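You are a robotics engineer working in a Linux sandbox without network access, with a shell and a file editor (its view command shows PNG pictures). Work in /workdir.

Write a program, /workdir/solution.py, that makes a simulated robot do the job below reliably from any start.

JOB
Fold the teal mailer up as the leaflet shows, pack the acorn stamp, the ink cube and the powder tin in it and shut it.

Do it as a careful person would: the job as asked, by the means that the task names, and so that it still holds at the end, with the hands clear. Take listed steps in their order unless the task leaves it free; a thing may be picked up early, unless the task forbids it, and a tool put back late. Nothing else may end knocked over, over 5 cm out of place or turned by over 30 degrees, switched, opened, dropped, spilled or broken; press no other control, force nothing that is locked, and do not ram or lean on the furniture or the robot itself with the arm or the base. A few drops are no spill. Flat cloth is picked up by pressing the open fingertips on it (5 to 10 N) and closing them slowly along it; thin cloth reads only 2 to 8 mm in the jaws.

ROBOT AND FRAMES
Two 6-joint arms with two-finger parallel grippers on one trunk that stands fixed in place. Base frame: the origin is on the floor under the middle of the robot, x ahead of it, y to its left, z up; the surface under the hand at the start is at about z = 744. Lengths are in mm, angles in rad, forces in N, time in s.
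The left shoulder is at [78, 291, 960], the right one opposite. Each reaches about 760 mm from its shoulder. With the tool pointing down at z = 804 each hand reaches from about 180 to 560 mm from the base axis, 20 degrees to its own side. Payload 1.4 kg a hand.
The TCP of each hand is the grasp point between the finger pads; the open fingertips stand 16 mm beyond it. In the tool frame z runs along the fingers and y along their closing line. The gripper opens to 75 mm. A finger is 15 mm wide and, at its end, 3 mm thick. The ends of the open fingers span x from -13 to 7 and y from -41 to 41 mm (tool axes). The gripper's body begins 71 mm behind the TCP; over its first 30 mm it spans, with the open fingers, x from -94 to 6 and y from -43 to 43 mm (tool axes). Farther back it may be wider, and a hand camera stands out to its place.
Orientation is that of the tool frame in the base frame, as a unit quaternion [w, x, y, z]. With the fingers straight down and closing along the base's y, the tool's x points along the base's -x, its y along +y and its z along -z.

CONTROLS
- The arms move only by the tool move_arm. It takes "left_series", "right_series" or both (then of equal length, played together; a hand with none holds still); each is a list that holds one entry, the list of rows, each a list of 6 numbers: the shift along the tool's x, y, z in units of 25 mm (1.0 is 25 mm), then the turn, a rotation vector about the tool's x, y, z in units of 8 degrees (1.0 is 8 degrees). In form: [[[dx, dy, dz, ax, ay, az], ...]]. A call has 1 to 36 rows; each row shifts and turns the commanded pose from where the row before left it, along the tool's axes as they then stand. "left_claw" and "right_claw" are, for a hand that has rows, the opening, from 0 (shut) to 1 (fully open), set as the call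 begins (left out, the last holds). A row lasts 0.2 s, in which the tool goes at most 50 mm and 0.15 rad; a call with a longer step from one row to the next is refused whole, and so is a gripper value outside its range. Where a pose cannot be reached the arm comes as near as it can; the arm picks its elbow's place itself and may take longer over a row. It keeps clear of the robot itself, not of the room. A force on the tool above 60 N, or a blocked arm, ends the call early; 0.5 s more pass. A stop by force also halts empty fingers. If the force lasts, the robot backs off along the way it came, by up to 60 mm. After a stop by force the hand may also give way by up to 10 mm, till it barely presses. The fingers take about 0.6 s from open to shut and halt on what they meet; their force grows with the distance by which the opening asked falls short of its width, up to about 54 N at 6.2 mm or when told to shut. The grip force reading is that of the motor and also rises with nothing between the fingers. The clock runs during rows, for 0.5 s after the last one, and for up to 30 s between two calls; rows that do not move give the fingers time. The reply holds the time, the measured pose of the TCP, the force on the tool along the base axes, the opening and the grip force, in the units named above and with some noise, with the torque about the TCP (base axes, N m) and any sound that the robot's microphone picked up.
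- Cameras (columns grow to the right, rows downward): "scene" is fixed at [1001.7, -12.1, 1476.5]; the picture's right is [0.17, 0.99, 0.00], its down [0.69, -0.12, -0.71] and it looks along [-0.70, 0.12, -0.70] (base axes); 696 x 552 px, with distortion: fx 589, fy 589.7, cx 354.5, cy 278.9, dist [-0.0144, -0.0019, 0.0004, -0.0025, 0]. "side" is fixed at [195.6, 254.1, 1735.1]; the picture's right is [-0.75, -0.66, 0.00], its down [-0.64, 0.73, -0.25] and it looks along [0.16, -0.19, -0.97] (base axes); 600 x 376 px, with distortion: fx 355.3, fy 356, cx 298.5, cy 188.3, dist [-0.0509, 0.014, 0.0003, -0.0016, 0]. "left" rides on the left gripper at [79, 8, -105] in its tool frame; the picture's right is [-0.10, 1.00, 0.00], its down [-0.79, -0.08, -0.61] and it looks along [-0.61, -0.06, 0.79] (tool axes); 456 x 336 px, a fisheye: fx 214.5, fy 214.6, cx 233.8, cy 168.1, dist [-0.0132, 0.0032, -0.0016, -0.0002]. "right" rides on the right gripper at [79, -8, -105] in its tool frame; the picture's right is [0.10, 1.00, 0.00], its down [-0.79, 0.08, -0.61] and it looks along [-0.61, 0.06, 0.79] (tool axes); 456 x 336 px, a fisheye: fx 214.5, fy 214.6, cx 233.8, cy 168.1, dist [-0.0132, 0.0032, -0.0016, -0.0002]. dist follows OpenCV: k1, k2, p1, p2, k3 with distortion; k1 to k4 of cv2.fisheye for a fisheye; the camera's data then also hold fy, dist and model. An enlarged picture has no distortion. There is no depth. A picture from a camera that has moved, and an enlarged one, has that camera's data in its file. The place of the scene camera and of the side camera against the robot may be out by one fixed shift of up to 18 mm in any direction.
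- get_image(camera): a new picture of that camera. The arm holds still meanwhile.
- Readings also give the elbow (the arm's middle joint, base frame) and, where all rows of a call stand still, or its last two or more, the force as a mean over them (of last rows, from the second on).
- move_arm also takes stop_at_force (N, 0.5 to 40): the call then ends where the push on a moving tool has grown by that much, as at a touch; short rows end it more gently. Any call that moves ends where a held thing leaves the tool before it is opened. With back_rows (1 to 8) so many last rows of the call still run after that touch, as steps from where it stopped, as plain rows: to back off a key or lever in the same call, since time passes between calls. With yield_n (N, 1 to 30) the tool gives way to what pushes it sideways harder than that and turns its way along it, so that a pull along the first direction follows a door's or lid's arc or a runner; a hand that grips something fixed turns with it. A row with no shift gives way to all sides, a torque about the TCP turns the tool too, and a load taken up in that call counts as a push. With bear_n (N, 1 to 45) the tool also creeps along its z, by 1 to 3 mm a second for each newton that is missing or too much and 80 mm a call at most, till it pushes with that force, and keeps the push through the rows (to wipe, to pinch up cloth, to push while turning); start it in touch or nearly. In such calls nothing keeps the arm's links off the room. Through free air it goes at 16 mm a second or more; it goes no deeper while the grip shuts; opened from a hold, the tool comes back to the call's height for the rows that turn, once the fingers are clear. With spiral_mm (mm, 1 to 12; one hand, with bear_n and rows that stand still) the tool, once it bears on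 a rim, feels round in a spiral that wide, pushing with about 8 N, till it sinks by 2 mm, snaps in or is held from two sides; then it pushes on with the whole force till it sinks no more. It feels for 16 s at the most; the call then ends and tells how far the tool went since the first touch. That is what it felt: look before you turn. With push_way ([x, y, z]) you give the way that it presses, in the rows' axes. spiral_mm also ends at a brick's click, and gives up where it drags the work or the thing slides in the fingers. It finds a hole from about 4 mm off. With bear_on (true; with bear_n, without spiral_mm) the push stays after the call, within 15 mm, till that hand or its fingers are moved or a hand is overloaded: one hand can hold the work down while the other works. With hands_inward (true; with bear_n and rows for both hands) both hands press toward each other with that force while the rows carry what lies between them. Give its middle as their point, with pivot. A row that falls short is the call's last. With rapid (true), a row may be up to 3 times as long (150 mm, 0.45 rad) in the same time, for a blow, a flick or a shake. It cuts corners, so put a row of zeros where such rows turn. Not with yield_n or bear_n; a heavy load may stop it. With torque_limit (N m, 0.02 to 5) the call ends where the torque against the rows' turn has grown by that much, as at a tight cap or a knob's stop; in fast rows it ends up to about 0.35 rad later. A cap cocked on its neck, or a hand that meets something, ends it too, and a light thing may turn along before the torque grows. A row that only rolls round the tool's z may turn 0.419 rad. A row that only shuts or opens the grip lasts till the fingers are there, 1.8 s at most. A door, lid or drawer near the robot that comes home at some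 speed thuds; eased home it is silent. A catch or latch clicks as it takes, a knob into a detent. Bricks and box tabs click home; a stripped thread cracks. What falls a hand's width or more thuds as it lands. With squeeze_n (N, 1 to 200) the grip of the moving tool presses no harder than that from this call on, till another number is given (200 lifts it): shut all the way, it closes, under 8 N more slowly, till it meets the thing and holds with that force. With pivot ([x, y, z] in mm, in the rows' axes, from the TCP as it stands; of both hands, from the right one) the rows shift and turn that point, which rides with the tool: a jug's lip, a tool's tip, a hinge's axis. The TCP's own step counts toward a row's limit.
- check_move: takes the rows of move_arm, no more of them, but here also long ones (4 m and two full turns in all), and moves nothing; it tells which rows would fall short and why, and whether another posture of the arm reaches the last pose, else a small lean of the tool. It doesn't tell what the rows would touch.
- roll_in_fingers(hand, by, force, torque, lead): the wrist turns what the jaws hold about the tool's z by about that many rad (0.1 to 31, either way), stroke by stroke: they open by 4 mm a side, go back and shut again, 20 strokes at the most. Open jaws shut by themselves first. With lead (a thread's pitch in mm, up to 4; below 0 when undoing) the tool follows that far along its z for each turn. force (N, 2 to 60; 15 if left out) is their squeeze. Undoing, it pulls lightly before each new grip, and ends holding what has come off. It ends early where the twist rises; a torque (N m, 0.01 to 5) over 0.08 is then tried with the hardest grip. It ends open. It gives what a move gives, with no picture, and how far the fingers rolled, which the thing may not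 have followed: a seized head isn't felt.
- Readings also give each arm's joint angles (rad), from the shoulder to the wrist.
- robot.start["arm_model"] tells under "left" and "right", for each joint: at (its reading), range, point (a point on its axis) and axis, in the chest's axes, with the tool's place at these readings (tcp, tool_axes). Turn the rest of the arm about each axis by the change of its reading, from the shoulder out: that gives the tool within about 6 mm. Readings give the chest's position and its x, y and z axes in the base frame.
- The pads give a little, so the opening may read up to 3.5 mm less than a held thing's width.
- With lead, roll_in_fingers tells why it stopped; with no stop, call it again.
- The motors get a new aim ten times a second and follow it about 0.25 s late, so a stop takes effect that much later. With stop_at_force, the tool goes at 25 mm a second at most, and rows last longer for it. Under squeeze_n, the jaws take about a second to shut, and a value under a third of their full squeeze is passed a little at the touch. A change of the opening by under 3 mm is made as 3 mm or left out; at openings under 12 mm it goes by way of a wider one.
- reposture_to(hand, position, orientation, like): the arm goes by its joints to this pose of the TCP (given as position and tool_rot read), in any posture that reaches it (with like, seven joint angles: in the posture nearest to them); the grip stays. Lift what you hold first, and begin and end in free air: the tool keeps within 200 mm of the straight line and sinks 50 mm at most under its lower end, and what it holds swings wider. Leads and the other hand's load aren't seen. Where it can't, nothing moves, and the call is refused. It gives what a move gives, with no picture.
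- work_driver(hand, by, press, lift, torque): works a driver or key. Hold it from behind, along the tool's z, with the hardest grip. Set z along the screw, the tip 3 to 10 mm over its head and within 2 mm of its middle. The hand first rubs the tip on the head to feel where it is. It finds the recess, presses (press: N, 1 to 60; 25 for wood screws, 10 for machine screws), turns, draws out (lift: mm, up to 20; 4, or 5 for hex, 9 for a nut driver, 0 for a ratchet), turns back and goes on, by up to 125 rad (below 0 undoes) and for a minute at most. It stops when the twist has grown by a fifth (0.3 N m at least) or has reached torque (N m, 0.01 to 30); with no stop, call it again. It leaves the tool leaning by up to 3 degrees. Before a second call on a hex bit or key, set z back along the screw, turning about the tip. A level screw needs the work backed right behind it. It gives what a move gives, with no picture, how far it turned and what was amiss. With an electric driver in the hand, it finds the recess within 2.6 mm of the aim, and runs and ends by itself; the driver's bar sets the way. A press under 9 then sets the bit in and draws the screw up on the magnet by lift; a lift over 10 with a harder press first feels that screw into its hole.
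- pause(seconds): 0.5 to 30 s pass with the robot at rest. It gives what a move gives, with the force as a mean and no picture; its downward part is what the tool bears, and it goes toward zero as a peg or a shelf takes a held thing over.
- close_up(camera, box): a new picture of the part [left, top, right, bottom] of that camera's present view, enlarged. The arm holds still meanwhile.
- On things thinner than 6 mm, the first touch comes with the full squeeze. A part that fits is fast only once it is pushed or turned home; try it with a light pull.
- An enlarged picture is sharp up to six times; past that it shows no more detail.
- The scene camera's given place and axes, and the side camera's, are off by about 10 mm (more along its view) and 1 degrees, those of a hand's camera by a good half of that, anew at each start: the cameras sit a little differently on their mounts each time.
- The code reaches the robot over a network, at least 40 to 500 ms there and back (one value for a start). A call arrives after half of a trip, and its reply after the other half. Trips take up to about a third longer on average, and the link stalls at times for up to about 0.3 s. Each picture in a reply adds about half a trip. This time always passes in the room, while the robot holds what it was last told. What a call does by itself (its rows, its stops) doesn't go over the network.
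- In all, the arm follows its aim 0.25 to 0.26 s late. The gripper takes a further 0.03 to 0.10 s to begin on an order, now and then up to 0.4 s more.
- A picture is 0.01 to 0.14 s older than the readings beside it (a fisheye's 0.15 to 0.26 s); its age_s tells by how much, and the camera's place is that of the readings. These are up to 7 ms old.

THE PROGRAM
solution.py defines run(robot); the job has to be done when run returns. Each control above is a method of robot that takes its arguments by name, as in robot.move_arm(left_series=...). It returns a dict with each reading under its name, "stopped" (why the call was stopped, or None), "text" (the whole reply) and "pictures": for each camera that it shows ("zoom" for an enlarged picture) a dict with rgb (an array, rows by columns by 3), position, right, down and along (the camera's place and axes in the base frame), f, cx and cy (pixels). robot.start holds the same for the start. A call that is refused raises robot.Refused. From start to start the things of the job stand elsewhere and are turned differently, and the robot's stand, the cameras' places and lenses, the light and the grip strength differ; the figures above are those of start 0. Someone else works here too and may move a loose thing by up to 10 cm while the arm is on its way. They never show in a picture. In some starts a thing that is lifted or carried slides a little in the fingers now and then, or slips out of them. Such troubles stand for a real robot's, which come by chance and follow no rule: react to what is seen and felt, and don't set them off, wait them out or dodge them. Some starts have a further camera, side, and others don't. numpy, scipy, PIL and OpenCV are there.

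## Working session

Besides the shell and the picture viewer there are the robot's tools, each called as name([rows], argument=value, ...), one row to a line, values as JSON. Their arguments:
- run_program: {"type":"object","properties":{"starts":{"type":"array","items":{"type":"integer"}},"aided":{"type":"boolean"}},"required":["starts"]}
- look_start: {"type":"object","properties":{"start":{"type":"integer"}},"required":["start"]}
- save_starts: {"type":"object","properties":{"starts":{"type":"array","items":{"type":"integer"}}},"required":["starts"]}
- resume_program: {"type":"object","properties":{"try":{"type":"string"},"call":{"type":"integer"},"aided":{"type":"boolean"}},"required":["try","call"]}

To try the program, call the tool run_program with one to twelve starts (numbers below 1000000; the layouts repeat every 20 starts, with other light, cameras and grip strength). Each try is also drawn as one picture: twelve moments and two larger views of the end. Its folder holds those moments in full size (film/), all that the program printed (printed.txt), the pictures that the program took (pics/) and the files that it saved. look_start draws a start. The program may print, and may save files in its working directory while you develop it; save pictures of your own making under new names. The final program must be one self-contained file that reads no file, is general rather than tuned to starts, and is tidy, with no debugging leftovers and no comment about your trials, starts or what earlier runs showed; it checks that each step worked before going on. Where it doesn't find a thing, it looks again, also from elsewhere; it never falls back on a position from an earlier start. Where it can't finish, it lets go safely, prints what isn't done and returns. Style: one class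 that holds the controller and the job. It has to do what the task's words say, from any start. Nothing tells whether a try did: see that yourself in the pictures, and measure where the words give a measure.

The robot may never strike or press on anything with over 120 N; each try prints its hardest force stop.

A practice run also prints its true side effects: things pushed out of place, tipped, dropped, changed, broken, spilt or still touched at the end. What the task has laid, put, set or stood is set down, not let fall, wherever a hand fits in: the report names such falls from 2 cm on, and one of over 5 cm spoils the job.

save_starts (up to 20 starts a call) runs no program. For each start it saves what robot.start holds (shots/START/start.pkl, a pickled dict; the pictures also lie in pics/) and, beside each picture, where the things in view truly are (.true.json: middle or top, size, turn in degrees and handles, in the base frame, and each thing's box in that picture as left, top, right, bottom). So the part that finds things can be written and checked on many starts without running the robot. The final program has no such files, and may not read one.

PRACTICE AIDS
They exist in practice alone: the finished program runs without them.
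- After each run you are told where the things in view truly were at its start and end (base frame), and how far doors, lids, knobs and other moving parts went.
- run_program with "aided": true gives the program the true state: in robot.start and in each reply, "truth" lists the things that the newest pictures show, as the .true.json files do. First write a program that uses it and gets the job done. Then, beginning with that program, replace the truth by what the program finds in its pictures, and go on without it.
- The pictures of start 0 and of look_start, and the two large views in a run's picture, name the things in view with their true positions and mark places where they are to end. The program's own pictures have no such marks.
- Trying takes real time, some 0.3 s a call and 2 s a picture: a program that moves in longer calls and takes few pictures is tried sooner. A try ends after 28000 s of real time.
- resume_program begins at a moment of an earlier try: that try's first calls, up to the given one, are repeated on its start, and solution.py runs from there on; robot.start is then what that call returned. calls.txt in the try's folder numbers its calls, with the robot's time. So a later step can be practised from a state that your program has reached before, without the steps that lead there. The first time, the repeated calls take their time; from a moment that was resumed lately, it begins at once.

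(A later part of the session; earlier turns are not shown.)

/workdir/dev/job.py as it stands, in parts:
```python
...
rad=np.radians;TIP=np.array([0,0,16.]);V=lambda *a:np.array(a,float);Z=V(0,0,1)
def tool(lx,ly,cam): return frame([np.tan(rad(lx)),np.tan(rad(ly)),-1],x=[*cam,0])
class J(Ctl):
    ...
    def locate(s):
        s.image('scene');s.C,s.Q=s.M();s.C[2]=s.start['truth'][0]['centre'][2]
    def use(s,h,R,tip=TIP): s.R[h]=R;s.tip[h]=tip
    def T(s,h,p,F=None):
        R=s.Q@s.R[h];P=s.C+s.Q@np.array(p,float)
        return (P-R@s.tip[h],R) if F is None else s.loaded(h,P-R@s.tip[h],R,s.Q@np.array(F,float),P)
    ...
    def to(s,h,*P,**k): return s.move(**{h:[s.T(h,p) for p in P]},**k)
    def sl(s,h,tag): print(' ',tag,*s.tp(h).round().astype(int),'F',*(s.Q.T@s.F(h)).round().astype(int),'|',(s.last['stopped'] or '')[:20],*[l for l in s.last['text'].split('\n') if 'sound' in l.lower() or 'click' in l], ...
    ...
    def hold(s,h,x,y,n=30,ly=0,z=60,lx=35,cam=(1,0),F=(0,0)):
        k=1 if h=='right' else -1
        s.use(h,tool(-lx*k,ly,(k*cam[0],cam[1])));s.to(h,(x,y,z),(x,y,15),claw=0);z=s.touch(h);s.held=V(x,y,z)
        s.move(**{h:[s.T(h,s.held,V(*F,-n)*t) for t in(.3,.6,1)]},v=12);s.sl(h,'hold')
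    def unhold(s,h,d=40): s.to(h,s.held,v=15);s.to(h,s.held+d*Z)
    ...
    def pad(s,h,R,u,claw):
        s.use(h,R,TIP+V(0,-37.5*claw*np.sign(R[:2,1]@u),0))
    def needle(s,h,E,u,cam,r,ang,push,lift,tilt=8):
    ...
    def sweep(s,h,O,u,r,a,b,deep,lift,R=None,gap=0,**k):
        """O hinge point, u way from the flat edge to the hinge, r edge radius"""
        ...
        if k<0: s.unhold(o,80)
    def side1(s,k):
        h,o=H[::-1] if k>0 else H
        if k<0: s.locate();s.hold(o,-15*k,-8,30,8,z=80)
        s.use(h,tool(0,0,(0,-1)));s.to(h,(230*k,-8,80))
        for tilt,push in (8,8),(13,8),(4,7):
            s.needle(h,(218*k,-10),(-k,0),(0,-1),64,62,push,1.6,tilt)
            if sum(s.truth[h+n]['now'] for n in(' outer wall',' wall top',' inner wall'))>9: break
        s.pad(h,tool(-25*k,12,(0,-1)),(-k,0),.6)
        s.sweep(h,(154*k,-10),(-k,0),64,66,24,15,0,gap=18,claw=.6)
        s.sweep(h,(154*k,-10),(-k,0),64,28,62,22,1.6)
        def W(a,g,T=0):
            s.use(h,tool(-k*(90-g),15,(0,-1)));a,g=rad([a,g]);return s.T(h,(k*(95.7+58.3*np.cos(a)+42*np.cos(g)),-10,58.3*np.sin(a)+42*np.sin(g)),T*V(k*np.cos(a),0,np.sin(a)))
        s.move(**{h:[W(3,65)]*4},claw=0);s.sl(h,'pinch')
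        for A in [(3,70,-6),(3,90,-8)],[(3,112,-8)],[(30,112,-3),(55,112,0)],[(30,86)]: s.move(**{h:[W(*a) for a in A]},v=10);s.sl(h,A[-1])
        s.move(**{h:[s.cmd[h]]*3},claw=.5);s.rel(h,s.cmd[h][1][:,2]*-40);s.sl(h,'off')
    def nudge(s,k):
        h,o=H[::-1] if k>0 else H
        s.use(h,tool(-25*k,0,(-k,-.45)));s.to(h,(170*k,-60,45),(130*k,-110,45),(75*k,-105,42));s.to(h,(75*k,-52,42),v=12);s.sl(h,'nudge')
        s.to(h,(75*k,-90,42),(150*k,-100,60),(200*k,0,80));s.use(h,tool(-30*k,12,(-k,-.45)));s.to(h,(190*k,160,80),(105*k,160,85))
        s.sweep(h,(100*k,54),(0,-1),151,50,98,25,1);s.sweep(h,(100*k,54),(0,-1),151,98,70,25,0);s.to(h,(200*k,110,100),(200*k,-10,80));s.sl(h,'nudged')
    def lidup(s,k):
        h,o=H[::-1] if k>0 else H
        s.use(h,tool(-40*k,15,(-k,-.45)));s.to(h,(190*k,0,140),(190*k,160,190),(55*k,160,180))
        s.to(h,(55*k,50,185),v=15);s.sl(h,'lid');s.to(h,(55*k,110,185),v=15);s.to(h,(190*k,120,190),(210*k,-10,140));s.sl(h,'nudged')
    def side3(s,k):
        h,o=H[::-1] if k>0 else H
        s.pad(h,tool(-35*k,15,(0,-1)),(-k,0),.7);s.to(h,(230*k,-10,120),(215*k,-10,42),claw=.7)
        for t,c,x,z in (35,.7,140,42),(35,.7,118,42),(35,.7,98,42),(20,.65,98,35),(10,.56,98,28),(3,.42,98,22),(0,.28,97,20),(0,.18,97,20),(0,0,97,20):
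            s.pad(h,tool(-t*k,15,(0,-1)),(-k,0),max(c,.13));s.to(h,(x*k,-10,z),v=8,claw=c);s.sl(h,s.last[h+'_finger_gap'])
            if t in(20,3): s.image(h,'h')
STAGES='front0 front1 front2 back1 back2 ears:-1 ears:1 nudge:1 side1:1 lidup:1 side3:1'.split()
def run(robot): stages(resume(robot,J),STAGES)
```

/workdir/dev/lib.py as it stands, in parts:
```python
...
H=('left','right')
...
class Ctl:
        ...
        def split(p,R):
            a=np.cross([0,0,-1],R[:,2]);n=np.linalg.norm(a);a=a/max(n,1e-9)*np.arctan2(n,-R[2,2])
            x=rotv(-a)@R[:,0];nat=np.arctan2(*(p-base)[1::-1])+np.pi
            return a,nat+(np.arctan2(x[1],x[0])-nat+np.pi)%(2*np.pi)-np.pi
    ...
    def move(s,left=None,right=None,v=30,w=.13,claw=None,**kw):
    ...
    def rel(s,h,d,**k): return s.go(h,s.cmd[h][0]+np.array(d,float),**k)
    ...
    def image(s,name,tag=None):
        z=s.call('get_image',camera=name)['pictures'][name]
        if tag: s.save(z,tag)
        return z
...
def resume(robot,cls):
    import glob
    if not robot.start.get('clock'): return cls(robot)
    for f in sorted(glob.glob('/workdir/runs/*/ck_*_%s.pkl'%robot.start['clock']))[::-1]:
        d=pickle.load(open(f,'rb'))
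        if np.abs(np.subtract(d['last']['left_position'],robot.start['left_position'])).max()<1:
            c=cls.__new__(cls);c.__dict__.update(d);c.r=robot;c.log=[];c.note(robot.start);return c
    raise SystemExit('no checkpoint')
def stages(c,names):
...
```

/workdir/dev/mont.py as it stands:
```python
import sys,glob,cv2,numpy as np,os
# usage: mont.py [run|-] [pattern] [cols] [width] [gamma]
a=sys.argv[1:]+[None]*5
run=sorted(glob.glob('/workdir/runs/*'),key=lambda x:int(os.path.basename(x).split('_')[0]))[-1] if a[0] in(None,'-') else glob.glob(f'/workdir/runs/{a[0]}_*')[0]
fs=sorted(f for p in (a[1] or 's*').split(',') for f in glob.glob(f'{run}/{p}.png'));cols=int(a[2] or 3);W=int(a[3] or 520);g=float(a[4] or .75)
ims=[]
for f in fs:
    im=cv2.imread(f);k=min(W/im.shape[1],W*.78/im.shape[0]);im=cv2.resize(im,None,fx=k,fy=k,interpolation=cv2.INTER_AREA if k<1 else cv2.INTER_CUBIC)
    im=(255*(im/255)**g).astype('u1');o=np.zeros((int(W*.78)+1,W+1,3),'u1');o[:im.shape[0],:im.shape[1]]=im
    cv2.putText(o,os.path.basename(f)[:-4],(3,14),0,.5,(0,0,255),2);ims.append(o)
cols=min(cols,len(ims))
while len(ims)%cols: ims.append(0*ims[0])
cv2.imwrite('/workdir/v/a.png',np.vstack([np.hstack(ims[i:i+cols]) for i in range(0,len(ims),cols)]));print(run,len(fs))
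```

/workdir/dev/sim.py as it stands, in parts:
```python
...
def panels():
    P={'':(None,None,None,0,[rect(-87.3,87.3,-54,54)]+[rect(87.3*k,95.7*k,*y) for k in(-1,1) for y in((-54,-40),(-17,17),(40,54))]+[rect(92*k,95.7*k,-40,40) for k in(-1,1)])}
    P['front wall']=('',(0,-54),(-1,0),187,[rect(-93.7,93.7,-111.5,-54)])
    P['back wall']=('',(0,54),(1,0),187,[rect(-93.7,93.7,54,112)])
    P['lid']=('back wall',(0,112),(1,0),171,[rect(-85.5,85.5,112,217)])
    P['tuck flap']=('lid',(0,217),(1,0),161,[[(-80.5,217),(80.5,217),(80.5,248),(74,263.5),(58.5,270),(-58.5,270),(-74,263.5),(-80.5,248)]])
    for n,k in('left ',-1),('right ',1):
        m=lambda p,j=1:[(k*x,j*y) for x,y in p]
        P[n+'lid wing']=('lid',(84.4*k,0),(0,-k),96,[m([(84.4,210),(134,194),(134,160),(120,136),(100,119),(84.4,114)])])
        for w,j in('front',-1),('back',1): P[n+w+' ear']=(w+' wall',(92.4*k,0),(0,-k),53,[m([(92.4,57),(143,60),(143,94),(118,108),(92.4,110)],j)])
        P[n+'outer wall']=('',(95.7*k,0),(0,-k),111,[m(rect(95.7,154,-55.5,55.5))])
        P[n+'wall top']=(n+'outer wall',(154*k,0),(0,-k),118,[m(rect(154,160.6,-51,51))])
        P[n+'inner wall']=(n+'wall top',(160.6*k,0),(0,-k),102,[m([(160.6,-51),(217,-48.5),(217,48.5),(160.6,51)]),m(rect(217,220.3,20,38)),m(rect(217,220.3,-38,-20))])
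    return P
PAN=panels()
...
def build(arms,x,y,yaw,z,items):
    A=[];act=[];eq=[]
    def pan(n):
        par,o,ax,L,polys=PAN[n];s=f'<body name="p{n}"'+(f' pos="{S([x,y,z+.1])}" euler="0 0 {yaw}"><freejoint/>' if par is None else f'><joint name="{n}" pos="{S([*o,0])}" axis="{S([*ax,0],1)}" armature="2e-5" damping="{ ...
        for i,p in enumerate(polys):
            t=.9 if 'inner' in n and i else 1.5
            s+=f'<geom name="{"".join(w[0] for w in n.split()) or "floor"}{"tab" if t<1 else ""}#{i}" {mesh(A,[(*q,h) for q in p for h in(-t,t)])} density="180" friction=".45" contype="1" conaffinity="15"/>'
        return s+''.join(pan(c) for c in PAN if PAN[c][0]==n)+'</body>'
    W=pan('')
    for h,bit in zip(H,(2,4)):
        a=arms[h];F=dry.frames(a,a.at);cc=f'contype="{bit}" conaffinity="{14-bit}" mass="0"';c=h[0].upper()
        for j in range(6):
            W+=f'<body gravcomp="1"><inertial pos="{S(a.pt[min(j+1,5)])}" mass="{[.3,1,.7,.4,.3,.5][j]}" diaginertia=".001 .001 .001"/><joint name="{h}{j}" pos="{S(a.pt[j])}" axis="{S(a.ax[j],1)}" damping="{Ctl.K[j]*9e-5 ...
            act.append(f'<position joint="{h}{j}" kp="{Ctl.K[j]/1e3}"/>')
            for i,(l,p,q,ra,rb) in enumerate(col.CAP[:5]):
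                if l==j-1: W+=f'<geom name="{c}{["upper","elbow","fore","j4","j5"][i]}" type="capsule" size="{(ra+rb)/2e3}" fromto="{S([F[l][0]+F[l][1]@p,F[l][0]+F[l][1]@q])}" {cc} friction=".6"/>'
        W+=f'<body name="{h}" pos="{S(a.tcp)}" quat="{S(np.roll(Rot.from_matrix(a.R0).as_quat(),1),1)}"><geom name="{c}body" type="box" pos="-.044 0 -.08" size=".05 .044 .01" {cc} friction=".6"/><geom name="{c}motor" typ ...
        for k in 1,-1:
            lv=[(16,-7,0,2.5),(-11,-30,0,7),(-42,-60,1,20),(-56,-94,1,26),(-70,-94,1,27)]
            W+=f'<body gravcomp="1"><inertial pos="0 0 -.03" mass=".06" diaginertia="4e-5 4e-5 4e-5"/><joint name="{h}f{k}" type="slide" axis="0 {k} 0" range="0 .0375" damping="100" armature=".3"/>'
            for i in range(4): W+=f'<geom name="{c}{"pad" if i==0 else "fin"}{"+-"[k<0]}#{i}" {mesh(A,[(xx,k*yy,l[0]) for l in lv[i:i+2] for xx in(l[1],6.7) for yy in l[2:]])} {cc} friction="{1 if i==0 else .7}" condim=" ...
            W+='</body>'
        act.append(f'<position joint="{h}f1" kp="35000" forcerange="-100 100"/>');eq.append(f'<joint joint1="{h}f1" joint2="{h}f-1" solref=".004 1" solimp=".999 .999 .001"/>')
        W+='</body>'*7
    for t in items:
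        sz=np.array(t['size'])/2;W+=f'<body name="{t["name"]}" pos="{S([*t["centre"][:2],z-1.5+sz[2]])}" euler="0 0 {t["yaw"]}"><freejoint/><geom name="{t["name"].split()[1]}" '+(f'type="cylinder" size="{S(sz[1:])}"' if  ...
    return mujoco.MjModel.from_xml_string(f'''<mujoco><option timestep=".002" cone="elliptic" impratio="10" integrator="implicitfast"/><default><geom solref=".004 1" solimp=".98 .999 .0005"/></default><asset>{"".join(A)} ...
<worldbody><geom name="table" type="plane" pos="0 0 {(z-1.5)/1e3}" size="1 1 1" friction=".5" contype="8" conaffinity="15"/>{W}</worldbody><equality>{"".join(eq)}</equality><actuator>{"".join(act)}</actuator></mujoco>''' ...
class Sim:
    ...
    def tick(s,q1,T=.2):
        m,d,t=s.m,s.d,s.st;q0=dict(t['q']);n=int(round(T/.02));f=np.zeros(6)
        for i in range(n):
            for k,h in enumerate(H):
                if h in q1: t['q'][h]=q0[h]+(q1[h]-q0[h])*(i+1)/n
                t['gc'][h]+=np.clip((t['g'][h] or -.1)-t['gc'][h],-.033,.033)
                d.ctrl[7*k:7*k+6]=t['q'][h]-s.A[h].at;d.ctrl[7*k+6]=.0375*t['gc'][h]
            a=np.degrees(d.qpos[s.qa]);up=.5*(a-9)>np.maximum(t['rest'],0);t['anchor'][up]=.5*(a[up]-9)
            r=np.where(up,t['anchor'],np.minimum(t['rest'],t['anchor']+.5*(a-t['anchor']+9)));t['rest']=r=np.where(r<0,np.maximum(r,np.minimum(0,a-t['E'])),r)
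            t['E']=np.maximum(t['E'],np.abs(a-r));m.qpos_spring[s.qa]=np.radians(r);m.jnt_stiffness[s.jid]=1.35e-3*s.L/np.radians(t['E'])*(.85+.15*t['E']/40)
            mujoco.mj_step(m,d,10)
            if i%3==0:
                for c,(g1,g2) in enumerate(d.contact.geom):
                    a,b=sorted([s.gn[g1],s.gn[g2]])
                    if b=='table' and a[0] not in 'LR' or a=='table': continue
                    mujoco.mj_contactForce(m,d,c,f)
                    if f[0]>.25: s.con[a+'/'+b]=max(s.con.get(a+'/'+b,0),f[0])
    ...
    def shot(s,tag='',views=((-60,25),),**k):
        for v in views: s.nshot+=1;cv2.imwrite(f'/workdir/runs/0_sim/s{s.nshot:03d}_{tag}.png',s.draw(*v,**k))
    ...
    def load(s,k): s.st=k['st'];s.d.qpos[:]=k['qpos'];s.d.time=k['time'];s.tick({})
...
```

```bash
cd /workdir/dev; python - <<'E'
s=open('sim.py').read()
s=s.replace("(92.4,57),(143,60)","(92.4,57.6),(143,60)").replace("</worldbody><equality>","""</worldbody><contact>{"".join(f'<exclude body1="p" body2="p{n}"/>' for n in PAN if ' ear' in n)}</contact><equality>""")
open('sim.py','w').write(s)
E
export OMP_NUM_THREADS=1; python sim.py -f front2
```

```text
== front2
  hold 50 35 5 F -1 1 28 |  fw=55 X=370 Z=737 tilt=0 {Lpad+/fw:1 Rpad+/floor:14 Rpad-/floor:14}
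  135 -46 -29 31 F 0 -7 9 |  fw=132 X=374 Y=132 yaw=-87 {Lpad-/fw:8}
  170 -45 -18 12 F -4 -7 19 |  fw=167 lfe=-32 rfe=-32 {lfe/low:34 rfe/row:34 Lfin+/Rfin+:6}
  178 -44 -17 10 F -13 -11 34 |  fw=170 lfe=-35 rfe=-35 {}
  70 -46 -73 37 F -1 3 -1 |  fw=87 lfe=-15 rfe=-15 {}
  done -45 -74 100 F -1 2 -2 |  {}
 {}
== back1
  hold 49 -19 5 F -2 2 26 |  fw=82 Y=134 {Rfin+/fw:1}
  100 -103 36 122 F 0 5 -1 |  fw=80 bw=95 l=7 llw=3 lfe=-13 rfe=-13 {Lfin+/llw:3 Lpad+/llw:2 Lpad-/llw:2 Rj5/tf:0}
  40 -101 171 71 F 0 -4 0 |  bw=43 l=0 llw=0 {}
 {}
== back2
  hold 169 0 5 F -2 1 36 |  bw=41 {Rpad+/riw:18 Rpad-/riw:19 Lpad+/llw:1}
  125 -100 -18 104 F 0 4 1 |  bw=119 l=7 llw=4 X=372 {Lpad-/llw:3}
  slid -62 29 39 F -2 0 7 |  l=3 {Lpad-/l:19 Lpad-/bw:21 Lbody/llw:1}
  145 -62 25 29 F 1 2 12 |  bw=132 l=1 llw=1 {}
  155 -62 17 19 F 3 2 16 |  bw=152 lbe=-16 rbe=-16 {lbe/low:32 rbe/row:32}
  162 -63 16 16 F 2 2 24 |  fw=76 bw=158 l=-6 lbe=-23 rbe=-23 {fw/llw:1 fw/l:0 fw/rlw:0}
  62 -100 126 108 F 0 -3 0 |  fw=79 bw=79 l=0 lbe=-7 rbe=-7 X=364 Y=132 yaw=-84 {Lbody/llw:1 Lpad-/l:4 Lpad-/llw:3 Lpad+/llw:0}
  done -189 126 105 F 2 -3 0 |  {}
 bw=76 {}
== ears:-1
  hold 35 -8 5 F -2 1 27 |  bw=74 {Rpad-/floor:26 Rpad+/floor:1}
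  ear -62 -44 20 F -5 4 0 |  lfe=166 {Lfin-/lfe:0 Lpad-/lfe:6 Lpad+/lfe:3}
  off -150 -9 39 F 3 -2 1 |  lfe=85 {}
  ear -64 47 22 F -6 -3 3 |  bw=69 llw=-1 lfe=83 lbe=162 {Lpad+/lbe:5 Lpad-/lbe:3 Lbody/llw:2}
  off -150 11 40 F 3 -2 1 |  bw=72 lbe=83 {}
 {}
== ears:1
  hold -35 -8 5 F 2 2 24 |  lfe=80 lbe=79 {Lpad+/floor:38 Lpad-/floor:7}
  ear 63 -44 20 F 3 4 0 |  rfe=167 {Rfin+/rfe:1 Rpad+/rfe:3 Rpad-/rfe:3}
  off 150 -10 39 F -2 0 -1 |  rfe=85 {}
  ear 64 47 22 F 6 -3 3 |  bw=70 lbe=77 rfe=83 rbe=162 {Rpad-/rbe:4 Rpad+/rbe:3 Rbody/rlw:2}
  off 150 10 39 F -1 -1 -1 |  rbe=83 {}
 {}
== nudge:1
  nudge 75 -63 42 F 0 -6 2 |  fw=95 {Rpad+/fw:3 lfe/low:1 rfe/row:2}
  98 102 56 127 F 0 8 -1 |  fw=83 bw=90 tf=-6 rlw=25 rfe=81 rbe=80 X=362 {Rfin-/rlw:1 Rpad-/rlw:5 Lj5/tf:4}
  70 99 113 118 F 0 -4 0 |  bw=79 tf=0 rlw=9 {}
  nudged 200 -11 80 F 1 3 -1 |  {}
 {}
== side1:1
  push -0.7 217 -9 -1 F 9 0 1 |  fw=81 bw=75 rbe=78 {Rpad-/table:6 Rpad-/riw:7}
  up 215 -9 20 F 9 1 0 |  row=5 rwt=4 riw=5 {}
  up 179 -12 51 F 6 -1 -1 |  bw=68 rlw=39 row=0 rwt=0 riw=8 X=367 Y=134 yaw=-81 {Rfin+/rlw:3}
  off 188 -10 66 F -1 0 -1 |  rlw=13 {}
  push -0.5 215 -9 -1 F 8 0 1 |  bw=70 rlw=15 rfe=79 riw=10 {Rpad-/table:6 Rpad-/riwtab:7}
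  up 206 -9 22 F 7 1 1 |  row=2 rwt=6 riw=24 {}
  up 178 -9 53 F 5 -1 1 |  row=11 rwt=9 riw=46 {Rpad-/riw:2}
  off 192 -9 65 F 0 0 -2 |  row=16 rwt=5 riw=33 {}
  24 223 -11 19 F -1 -1 1 |  row=4 rwt=0 riw=17 {}
  62 181 -10 35 F 5 0 2 |  bw=72 row=7 rwt=7 riw=42 {Rpad-/riwtab:43 Rfin-/riwtab:65 Rpad-/riw:18}
  pinch 170 -10 42 F 0 0 1 |  row=11 riw=46 {Lpad-/floor:8 Rpad+/riw:33 Rfin+/riw:10 Rfin-/riw:8}
  (3, 90, -8) 152 -12 47 F 9 -1 3 |  rwt=9 riw=68 Y=139 {Rfin-/riw:22}
  (3, 112, -8) 136 -12 44 F 10 -3 3 |  riw=90 Y=143 {}
  (55, 112, 0) 111 -13 83 F 3 -2 -3 |  row=55 rwt=4 riw=53 {}
  (30, 86) 141 -12 70 F -3 0 -3 |  row=36 rwt=2 riw=46 {}
  off 152 -19 109 F 0 1 -1 |  row=24 riw=44 {}
 {}
== lidup:1
  lid 64 84 186 F 1 12 -1 |  bw=90 tf=-6 riw=42 yaw=-84 {Rpad-/tf:8 Lj5/tf:8}
  nudged 210 -11 139 F -1 3 0 |  bw=78 tf=0 row=22 {}
 {}
== side3:1
  52.5 138 -10 45 F 3 -1 3 |  bw=76 row=36 rwt=10 riw=95 {Rpad+/riwtab:2 Rpad+/riw:3}
  52.8 140 -9 36 F 13 -2 9 |  row=27 rwt=24 riw=91 {Rpad-/riw:13}
  53.2 142 -9 28 F 19 -2 11 |  row=17 rwt=41 riw=86 {Rpad+/rfe:4}
  49.4 132 -7 39 F 16 -2 19 |  fw=83 rfe=93 rbe=91 row=27 rwt=47 riw=84 {Rpad+/rfe:13 rbe/riwtab:1 Rpad+/riw:4}
  42.4 115 2 37 F 10 -1 13 |  fw=95 rfe=107 rbe=98 row=24 rwt=57 riw=92 {rfe/riwtab:2 lfe/low:3}
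  31.7 101 3 38 F 8 -2 19 |  rfe=110 {lfe/low:15 rfe/riw:1}
  21.1 93 5 39 F 6 -2 21 |  rfe=106 rwt=55 riw=95 {}
  13.6 90 7 38 F 0 1 19 |  rfe=101 rbe=96 {}
  -3.8 97 -7 21 F 0 0 1 |  fw=87 rfe=88 rbe=83 row=21 rwt=23 riw=45 X=365 {Rpad-/riw:33 Rpad+/riw:34 Rfin+/rfe:2}
 fw=87 bw=75 lfe=79 lbe=76 rlw=15 rfe=88 rbe=83 row=21 rwt=23 riw=45 X=365 Y=143 Z=737 yaw=-84 {}
clock 274.7 real 20
```

```bash
cd /workdir/dev && python - <<'E'
s=open('sim.py').read()
s=s.replace("(0,-k),118,","(0,-k),108,").replace("*(.85+.15*t['E']/40)","*(.8+.2*np.sqrt(t['E']/30))").replace('impratio="10"','impratio="30"')
open('sim.py','w').write(s)
s=open('job.py').read()
a=s.index("    def side1");
s=s[:a]+'''    def nudge(s,k):
        h,o=H[::-1] if k>0 else H
        s.locate();s.use(h,tool(-25*k,0,(-k,-.45)));s.to(h,(170*k,-60,45),(130*k,-110,45),(75*k,-105,42));s.to(h,(75*k,-52,42),v=12);s.sl(h,'nudge')
        s.to(h,(75*k,-90,42),(150*k,-100,60),(200*k,0,80))
    def side1(s,k):
        h,o=H[::-1] if k>0 else H
        s.locate();Y=-4
        if k<0: s.hold(o,-35*k,-15,30,15,z=80)
        s.use(h,tool(0,0,(0,-1)));s.to(h,(230*k,Y,80))
        for tilt,push in (8,8),(13,8),(4,7):
            s.needle(h,(218*k,Y),(-k,0),(0,-1),64,56,push,1.6,tilt)
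            if sum(s.truth[h+n]['now'] for n in(' outer wall',' wall top',' inner wall'))>9: break
        def P(t,r,tilt,f=0,Y=Y):
            s.use(h,tool(-tilt*k,20,(0,-1)));t=rad(t);return s.T(h,(k*(154+r*np.cos(t)+3*np.sin(t)),Y,r*np.sin(t)-3*np.cos(t)),f*V(-k*np.sin(t),0,np.cos(t)))
        s.move(**{h:[P(50,80,30),P(30,80,45),P(10,78,50)]},claw=0);s.sl(h,'low')
        for A in [(14,50,50),(30,48,50,2),(50,42,50,3),(70,28,45,4)],[(90,23,35,5),(110,23,25,6),(130,25,20,6)],[(150,28,20,6),(165,30,20,6)],[(130,30,20),(100,30,20),(70,35,30)]:
            s.move(**{h:[P(*a) for a in A]},v=8);s.sl(h,A[-1])
    def side2(s,k):
        h,o=H[::-1] if k>0 else H
        def W(a,g,r=42):
            s.use(h,tool(-k*(90-g),20,(0,-1)));a,g=rad([a,g]);return s.T(h,(k*(97+58.3*np.cos(a)+r*np.cos(g)),-6,58.3*np.sin(a)+r*np.sin(g)))
        s.to(h,(195*k,-6,85));s.move(**{h:[W(0,85,85)]},claw=.8);s.move(**{h:[W(0,85)]});s.sl(h,'over');s.move(**{h:[W(0,85)]*4},claw=0);s.sl(h,'pinch')
        for A in [(20,98),(40,108),(65,112)],[(45,112),(28,105)]: s.move(**{h:[W(*a) for a in A]},v=10);s.sl(h,A[-1])
        s.move(**{h:[s.cmd[h]]*3},claw=.5);s.rel(h,s.cmd[h][1][:,2]*-40);s.sl(h,'off')
    def lidup(s,k):
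        h,o=H[::-1] if k>0 else H
        s.use(h,tool(-40*k,15,(-k,-.45)));s.to(h,(190*k,0,140),(190*k,160,190),(55*k,160,180))
        s.to(h,(55*k,68,185),v=15);s.sl(h,'lid');s.to(h,(55*k,110,185),v=15);s.to(h,(190*k,120,190),(210*k,-10,140));s.sl(h,'nudged')
    def side3(s,k):
        h,o=H[::-1] if k>0 else H
        s.locate();s.pad(h,tool(-45*k,22,(0,-1)),(-k,0),1);s.to(h,(230*k,-10,120),(215*k,-10,14),claw=1)
        for t,c,x,z in (50,1,135,12),(50,1,124,24),(45,.9,112,33),(35,.8,98,38),(20,.7,98,35),(10,.56,98,28),(3,.42,98,20),(0,.28,97,12),(0,.18,97,10),(0,0,97,10):
            s.pad(h,tool(-t*k,22,(0,-1)),(-k,0),max(c,.13));s.to(h,(x*k,-10,z),v=8,claw=c);s.sl(h,s.last[h+'_finger_gap']);s.shot('',[(-90,3)],span=400)
        s.image(h,'h')
        s.move(**{h:[s.cmd[h]]*2},claw=.4);s.rel(h,s.cmd[h][1][:,2]*-70);s.to(h,(200*k,-30,100));s.sl(h,'off');s.image(h,'h');s.unhold(o,80)
STAGES='front0 front1 front2 back1 back2 ears:-1 ears:1 nudge:1 side1:1 side2:1 lidup:1 side3:1'.split()
def run(robot): stages(resume(robot,J),STAGES)
'''
open('job.py','w').write(s)
E
export OMP_NUM_THREADS=1; python sim.py -f nudge:1; cd ..; python dev/mont.py 0 's*' 5 380 1
```

```text
== nudge:1
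  nudge 75 -62 42 F 0 -6 2 |  fw=95 {Lpad+/floor:27 Lpad-/floor:2 Rpad+/fw:3 lfe/low:1 rfe/row:2}
 fw=86 rbe=81 {}
== side1:1
  push -0.7 217 -3 -1 F 9 0 1 |  fw=82 bw=72 rfe=81 {Rpad-/table:6 Rpad-/riw:4}
  up 215 -3 20 F 9 1 0 |  rbe=79 row=5 rwt=5 riw=5 {}
  up 188 -3 51 F 6 -1 3 |  row=0 rwt=13 riw=49 {}
  off 195 -4 62 F -2 1 -1 |  rwt=1 riw=17 {}
  low 231 -5 10 F -1 -2 2 |  {}
  (70, 28, 45, 4) 163 -3 31 F 7 0 2 |  rwt=20 riw=71 {Rpad+/riw:1 Rpad-/riw:6}
  (130, 25, 20, 6) 137 -3 23 F 6 -1 5 |  rwt=50 riw=98 {}
  (165, 30, 20, 6) 131 -3 10 F 5 0 7 |  rfe=83 rbe=82 rwt=56 riw=124 {Rpad+/riw:8 rbe/riwtab:0 rfe/riwtab:0}
  (70, 35, 30) 169 -5 31 F -2 1 0 |  rwt=26 riw=63 {}
 {}
== side2:1
  over 160 -6 42 F 1 0 1 |  riw=61 {}
  pinch 163 -6 42 F 2 -1 1 |  rbe=80 {Rpad+/riw:21 Rpad-/riw:33}
  (65, 112) 108 -7 89 F 3 0 -4 |  rfe=81 row=57 rwt=18 riw=37 X=362 Y=139 {Lpad+/floor:61 Lpad-/floor:20 Rpad+/riw:57 Rpad-/riw:69 Rpad+/riwtab:6}
  (28, 105) 134 -8 66 F -3 1 -1 |  row=28 rwt=23 riw=53 {}
  off 128 -18 104 F 1 1 -1 |  row=25 {}
 {}
== lidup:1
  lid 59 88 186 F -1 9 -1 |  bw=88 tf=-2 rbe=78 {Rpad-/tf:5 Lj5/tf:5}
  nudged 210 -11 139 F -1 3 0 |  bw=79 tf=0 {}
 {}
== side3:1
  75.0 136 -11 12 F 3 -1 2 |  bw=76 row=45 rwt=38 riw=76 {Rpad+/riw:2}
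  75.1 128 -10 20 F 3 0 -2 |  row=37 rwt=24 riw=54 {Rpad-/rwt:1 Rpad-/row:1}
  67.7 121 -10 26 F 4 0 -2 |  row=48 {}
  61.6 115 -9 31 F 8 0 4 |  fw=80 row=59 rwt=16 riw=64 {Rpad-/row:12 Rpad-/rwt:4 Rfin+/riwtab:13 rfe/row:0}
  59.4 114 -8 33 F 8 0 3 |  row=63 rwt=8 riw=82 {Rpad-/rwt:16 Rfin+/riwtab:48 Rfin-/rwt:32 rbe/row:0}
  59.3 117 -7 30 F 9 -1 7 |  row=59 rwt=22 {}
  59.2 117 -7 27 F 9 -2 12 |  bw=74 rbe=83 row=56 rwt=33 {rbe/riw:6}
  59.1 111 -7 28 F 8 -4 22 |  rbe=87 {rbe/riw:18}
  59.0 108 -6 27 F 3 -4 24 |  rbe=85 {}
  58.9 107 -6 26 F 3 -4 24 |  rbe=83 {}
  off 200 -30 100 F -3 1 0 |  rfe=84 row=30 rwt=14 riw=48 X=350 Y=135 yaw=-91 {Lpad-/floor:23 Rpad-/rwt:92 rfe/row:0 Rpad-/row:12 Rpad+/riw:0}
 fw=80 bw=73 lfe=79 lbe=76 rfe=83 rbe=81 row=30 rwt=15 riw=49 X=351 Y=135 Z=737 yaw=-91 {}
clock 264.5 real 7
/workdir/runs/0_sim 10
```

View /workdir/v/a.png

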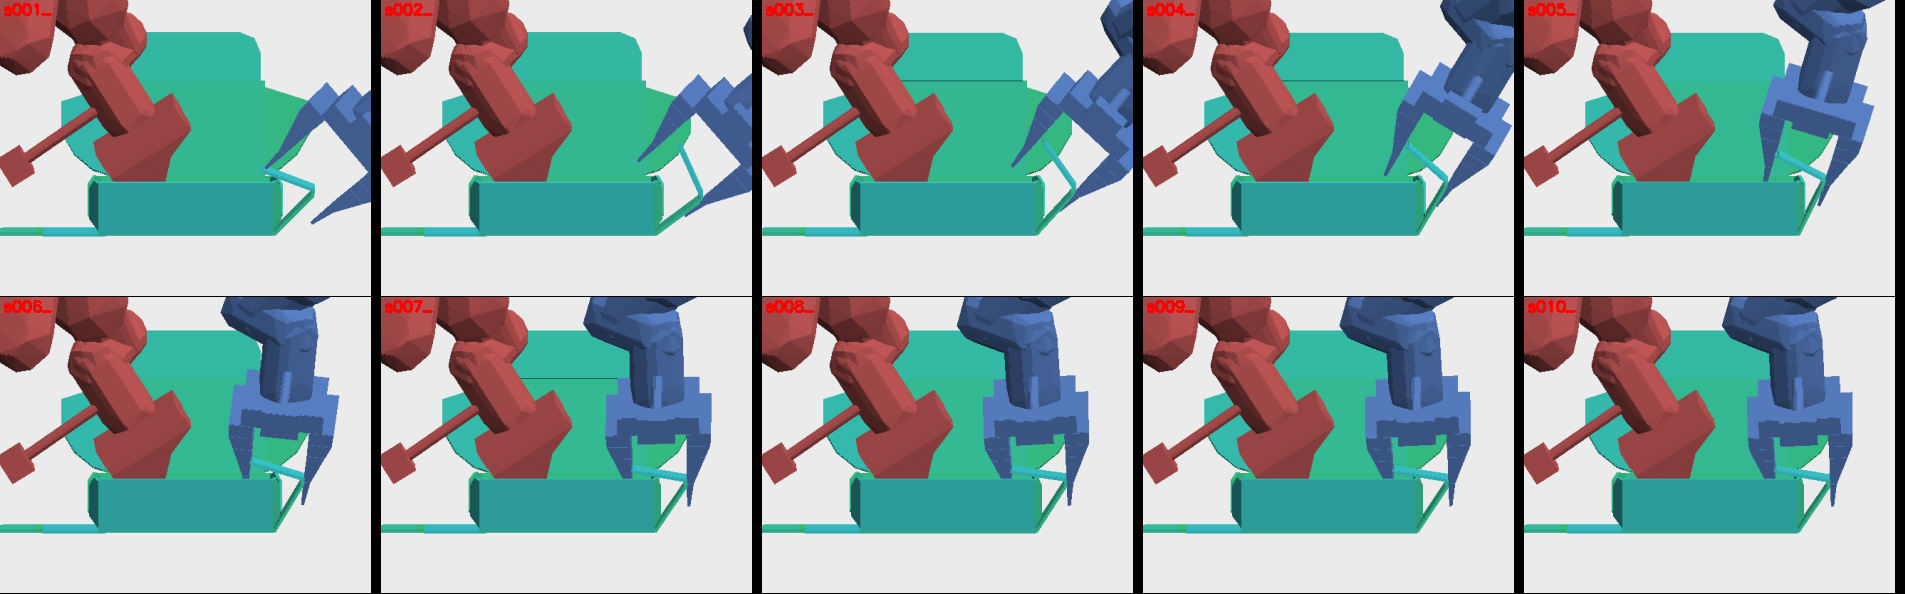

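```bash
cd /workdir/dev && python - <<'E'
s=open('sim.py').read()
s=s.replace("t['anchor']+.5*(a-t['anchor']+9)","t['anchor']+np.where(t['anchor']>5,.25,.5)*(a-t['anchor']+9+.25*t['anchor'])")
open('sim.py','w').write(s)
s=open('job.py').read()
a=s.index("        def P(t,r,tilt");b=s.index("    def lidup")
s=s[:a]+'''        s.pad(h,tool(-25*k,12,(0,-1)),(-k,0),.6)
        s.sweep(h,(154*k,-8),(-k,0),64,56,20,15,0,gap=18,claw=.6)
        s.sweep(h,(154*k,-8),(-k,0),64,24,62,22,1.6)
        def W(a,g,T=0):
            s.use(h,tool(-k*(90-g),15,(0,-1)));a,g=rad([a,g]);return s.T(h,(k*(95.7+58.3*np.cos(a)+42*np.cos(g)),-8,58.3*np.sin(a)+42*np.sin(g)),T*V(k*np.cos(a),0,np.sin(a)))
        s.move(**{h:[W(3,65)]*4},claw=0);s.sl(h,'pinch')
        for A in [(3,70,-6),(3,90,-8),(3,112,-8)],[(30,112,-3),(55,112,0),(80,112,0)],[(40,90)]: s.move(**{h:[W(*a) for a in A]},v=10);s.sl(h,A[-1])
        s.move(**{h:[s.cmd[h]]*3},claw=.5);s.rel(h,s.cmd[h][1][:,2]*-40);s.sl(h,'off')
    def side2(s,k):
        h,o=H[::-1] if k>0 else H
        def P(x,z,tilt,fx=0,fz=0):
            s.use(h,tool(-tilt*k,20,(0,-1)));return s.T(h,(k*x,-8,z),V(-k*fx,0,-fz))
        s.move(**{h:[P(200,100,10),P(190,60,10)]},claw=0);s.sl(h,'low')
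        for A in [(150,58,10,2),(135,55,10,4,3)],[(128,40,10,4,6)],[(130,25,10,5,8)],[(132,10,10,7,10)],[(132,7,10,14,25)],[(130,30,10),(130,60,10),(160,75,10)]:
            s.move(**{h:[P(*a) for a in A]},v=8);s.sl(h,A[-1]);s.shot('',[(-90,3)],span=400)
'''+s[b:]
open('job.py','w').write(s)
E
export OMP_NUM_THREADS=1; python sim.py -f side1:1 -t side2:1
```

```text
== side1:1
  push -0.7 217 -3 -1 F 9 0 1 |  fw=82 bw=72 rfe=81 {Lpad+/floor:27 Lpad-/floor:2 Rpad-/table:6 Rpad-/riw:4}
  up 215 -3 20 F 9 1 0 |  rbe=79 row=5 rwt=5 riw=5 {}
  up 188 -3 51 F 6 -1 3 |  row=0 rwt=13 riw=49 {}
  off 195 -4 62 F -2 1 -1 |  rwt=1 riw=17 {}
  20 225 -9 13 F -1 -1 1 |  {}
  62 180 -8 35 F 5 0 0 |  row=3 rwt=12 riw=46 {Rpad-/riw:7}
  pinch 171 -7 42 F 1 0 0 |  row=9 riw=44 Y=134 {Rpad-/riw:41 Rpad+/riw:61 Rpad-/riwtab:25}
  (3, 112, -8) 132 -9 42 F 8 -1 2 |  rfe=79 row=6 rwt=58 riw=46 X=362 Y=144 {Lpad-/floor:20 Rfin+/riw:16 Rfin-/riw:11}
  (80, 112, 0) 88 -8 91 F 4 -2 -6 |  fw=80 rfe=83 rbe=81 row=69 rwt=23 riw=19 Y=148 {Lpad-/floor:44 Rpad-/riw:169 Rfin-/riw:28 Rpad+/riwtab:28 Rfin+/riwtab:12 rfe/row:0 Rpad-/riwtab:141}
  (40, 90) 130 -8 78 F -1 -1 -5 |  row=43 riw=22 Y=143 {Rfin-/riwtab:7}
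  off 140 -17 117 F 1 1 -1 |  row=32 rwt=25 {}
 {}
== side2:1
  low 191 -8 61 F 1 0 1 |  rbe=79 {}
  (135, 55, 10, 4, 3) 130 -6 58 F 5 -1 4 |  rwt=46 riw=37 {Rfin+/riwtab:1 Rpad-/riw:5}
  (128, 40, 10, 4, 6) 132 -6 40 F 6 0 6 |  rfe=81 row=15 rwt=66 riw=49 {}
  (130, 25, 10, 5, 8) 132 -6 24 F 4 1 6 |  row=0 rwt=85 {}
  (132, 10, 10, 7, 10) 122 -6 14 F 4 0 11 |  rfe=94 rbe=93 rwt=118 {rbe/riwtab:1 Rpad+/riw:5 rfe/riwtab:1}
  (132, 7, 10, 14, 25) 119 -7 8 F 10 2 18 |  rfe=84 rbe=82 rwt=141 riw=40 {Rpad+/riw:18 rbe/riw:5 rfe/riw:4 floor/riw:1}
  (160, 75, 10) 159 -7 75 F -2 1 -1 |  fw=77 rfe=89 row=21 rwt=133 riw=48 {}
 fw=77 bw=72 lfe=79 lbe=76 rfe=89 rbe=81 row=21 rwt=132 riw=48 X=363 Y=143 Z=737 yaw=-84 {}
clock 238.3 real 6
```

```bash
cd /workdir/dev && python - <<'E'
s=open('job.py').read()
s=s.replace("[(132,10,10,7,10)],[(132,7,10,14,25)],","[(132,16,10,7,9)],")
s=s.replace("s.pad(h,tool(-45*k,22,(0,-1)),(-k,0),1);s.to(h,(230*k,-10,120),(215*k,-10,14),claw=1)","s.pad(h,tool(-45*k,22,(0,-1)),(-k,0),.75);s.to(h,(230*k,-10,120),(215*k,-10,28),claw=.75)")
s=s.replace("(50,1,135,12),(50,1,124,24),(45,.9,112,33),(35,.8,98,38),(20,.7,98,35),","(45,.75,150,28),(45,.75,128,28),(40,.72,113,37),(35,.7,98,40),(20,.65,98,35),")
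s=s.replace("(55*k,68,185)","(55*k,75,185)")
s=s.replace("s.sl(h,A[-1]);s.shot('',[(-90,3)],span=400)","s.sl(h,A[-1])\n        s.use(h,tool(-45*k,20,(0,-1)));s.to(h,(190*k,-8,60),(180*k,-8,12));s.sweep(h,(95.7*k,-8),(-k,0),60,20,92,14,2);s.sweep(h,(95.7*k,-8),(-k,0),60,92,35,14,0);s.to(h,(190*k,-8,30))")
open('job.py','w').write(s)
E
export OMP_NUM_THREADS=1; python sim.py -f side2:1;cd ..; python dev/mont.py 0 's*' 5 380 1
```

```text
== side2:1
  low 191 -8 61 F 1 0 1 |  rbe=79 {Lpad+/floor:41 Lpad-/floor:12}
  (135, 55, 10, 4, 3) 130 -6 58 F 5 -1 4 |  rwt=46 riw=37 {Rfin+/riwtab:1 Rpad-/riw:5}
  (128, 40, 10, 4, 6) 132 -6 40 F 6 0 6 |  rfe=81 row=15 rwt=66 riw=49 {}
  (130, 25, 10, 5, 8) 132 -7 24 F 4 1 6 |  row=0 rwt=85 {}
  (132, 16, 10, 7, 9) 125 -7 18 F 4 0 8 |  rfe=85 rbe=85 rwt=107 {rfe/riwtab:1 rbe/riwtab:0}
  (160, 75, 10) 159 -7 75 F -2 1 -1 |  rbe=83 row=29 rwt=53 riw=23 {}
  92 97 -8 47 F 6 -1 3 |  rfe=87 rbe=85 row=80 rwt=50 riw=21 {Rpad-/row:4 rfe/row:0 rbe/row:0}
  35 136 -8 23 F -1 -1 1 |  rbe=83 row=39 {}
 rfe=85 {}
== lidup:1
  lid 56 76 185 F 0 4 1 |  bw=86 rbe=81 row=36 {Rpad-/tf:1}
  nudged 210 -11 139 F -1 3 0 |  bw=78 rfe=83 {}
 {}
== side3:1
  56.2 150 -11 29 F 3 -1 2 |  bw=76 row=51 rwt=65 riw=28 {Rpad+/riw:2}
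  56.2 129 -11 28 F 4 -1 2 |  row=68 rwt=68 {rfe/row:0 rbe/row:0}
  54.1 114 -10 36 F 3 0 0 |  row=66 rwt=70 riw=32 {Rpad-/row:2}
  52.8 107 -10 38 F 7 -2 5 |  rfe=86 rbe=85 row=77 rwt=68 {}
  48.8 98 -10 38 F 5 -2 5 |  rfe=89 rbe=100 row=89 riw=37 {rbe/riw:12}
  42.1 97 -9 34 F 6 -3 8 |  rfe=92 rbe=96 riw=57 {rfe/rwt:5 rbe/rwt:18}
  31.8 98 -7 29 F 5 -3 11 |  rfe=89 rbe=89 rwt=66 riw=81 {rbe/rwt:60 rbe/row:3}
  22.0 97 -7 27 F 7 -6 21 |  rbe=91 rwt=61 riw=100 {rbe/rwt:204 rbe/riw:157 rfe/riw:2 Rfin-/row:7}
  15.9 97 -7 26 F 3 -4 22 |  riw=109 {rfe/rwt:1}
  8.4 98 -7 23 F 5 -3 18 |  bw=78 riw=120 X=364 {rfe/row:22 rfe/riw:92 Rpad-/row:34 Rfin-/row:31 rfe/rwt:12 Rfin+/riw:35}
  off 200 -30 100 F -3 1 0 |  rfe=86 rbe=80 row=44 rwt=53 riw=60 {rbe/row:3}
 fw=80 bw=76 lfe=79 lbe=76 rfe=85 rbe=80 row=43 rwt=52 riw=59 X=364 Y=143 Z=737 yaw=-84 {}
clock 275.2 real 5
/workdir/runs/0_sim 10
```

```bash
cd /workdir/dev
python - <<'E'
import pickle
for i in range(20):
    s=pickle.load(open(f'../shots/{i}/start.pkl','rb'))
    import json,glob
    T=json.load(open(glob.glob(f'../shots/{i}/pics/*scene*.true.json')[0]))
    T=T if isinstance(T,list) else T.get('things',T)
    t=[t for t in T if t['name']=='teal mailer'][0];print(i,t['centre'],t['yaw'],'side' in s['pictures'],end=' | ')
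E
```

```text
0 [340.0, 232.0, 746.0] -64.0 True | 1 [273.0, 65.0, 748.0] -84.0 True | 2 [409.0, 196.0, 751.0] -127.0 True | 3 [429.0, 106.0, 751.0] -96.0 True | 4 [251.0, 174.0, 749.0] -63.0 True | 5 [443.0, 133.0, 739.0] -123.0 True | 6 [382.0, 157.0, 745.0] -80.0 True | 7 [297.0, 283.0, 734.0] -55.0 True | 8 [457.0, 217.0, 748.0] -88.0 True | 9 [414.0, 271.0, 741.0] -37.0 True | 10 [282.0, 106.0, 736.0] -75.0 True | 11 [501.0, 138.0, 737.0] -60.0 True | 12 [387.0, 248.0, 747.0] -73.0 True | 13 [341.0, 173.0, 748.0] -112.0 True | 14 [374.0, 121.0, 737.0] -84.0 True | 15 [312.0, 124.0, 735.0] -78.0 True | 16 [454.0, 179.0, 746.0] -71.0 True | 17 [403.0, 112.0, 742.0] -121.0 True | 18 [450.0, 267.0, 746.0] -72.0 True | 19 [446.0, 117.0, 748.0] -105.0 True | 
```

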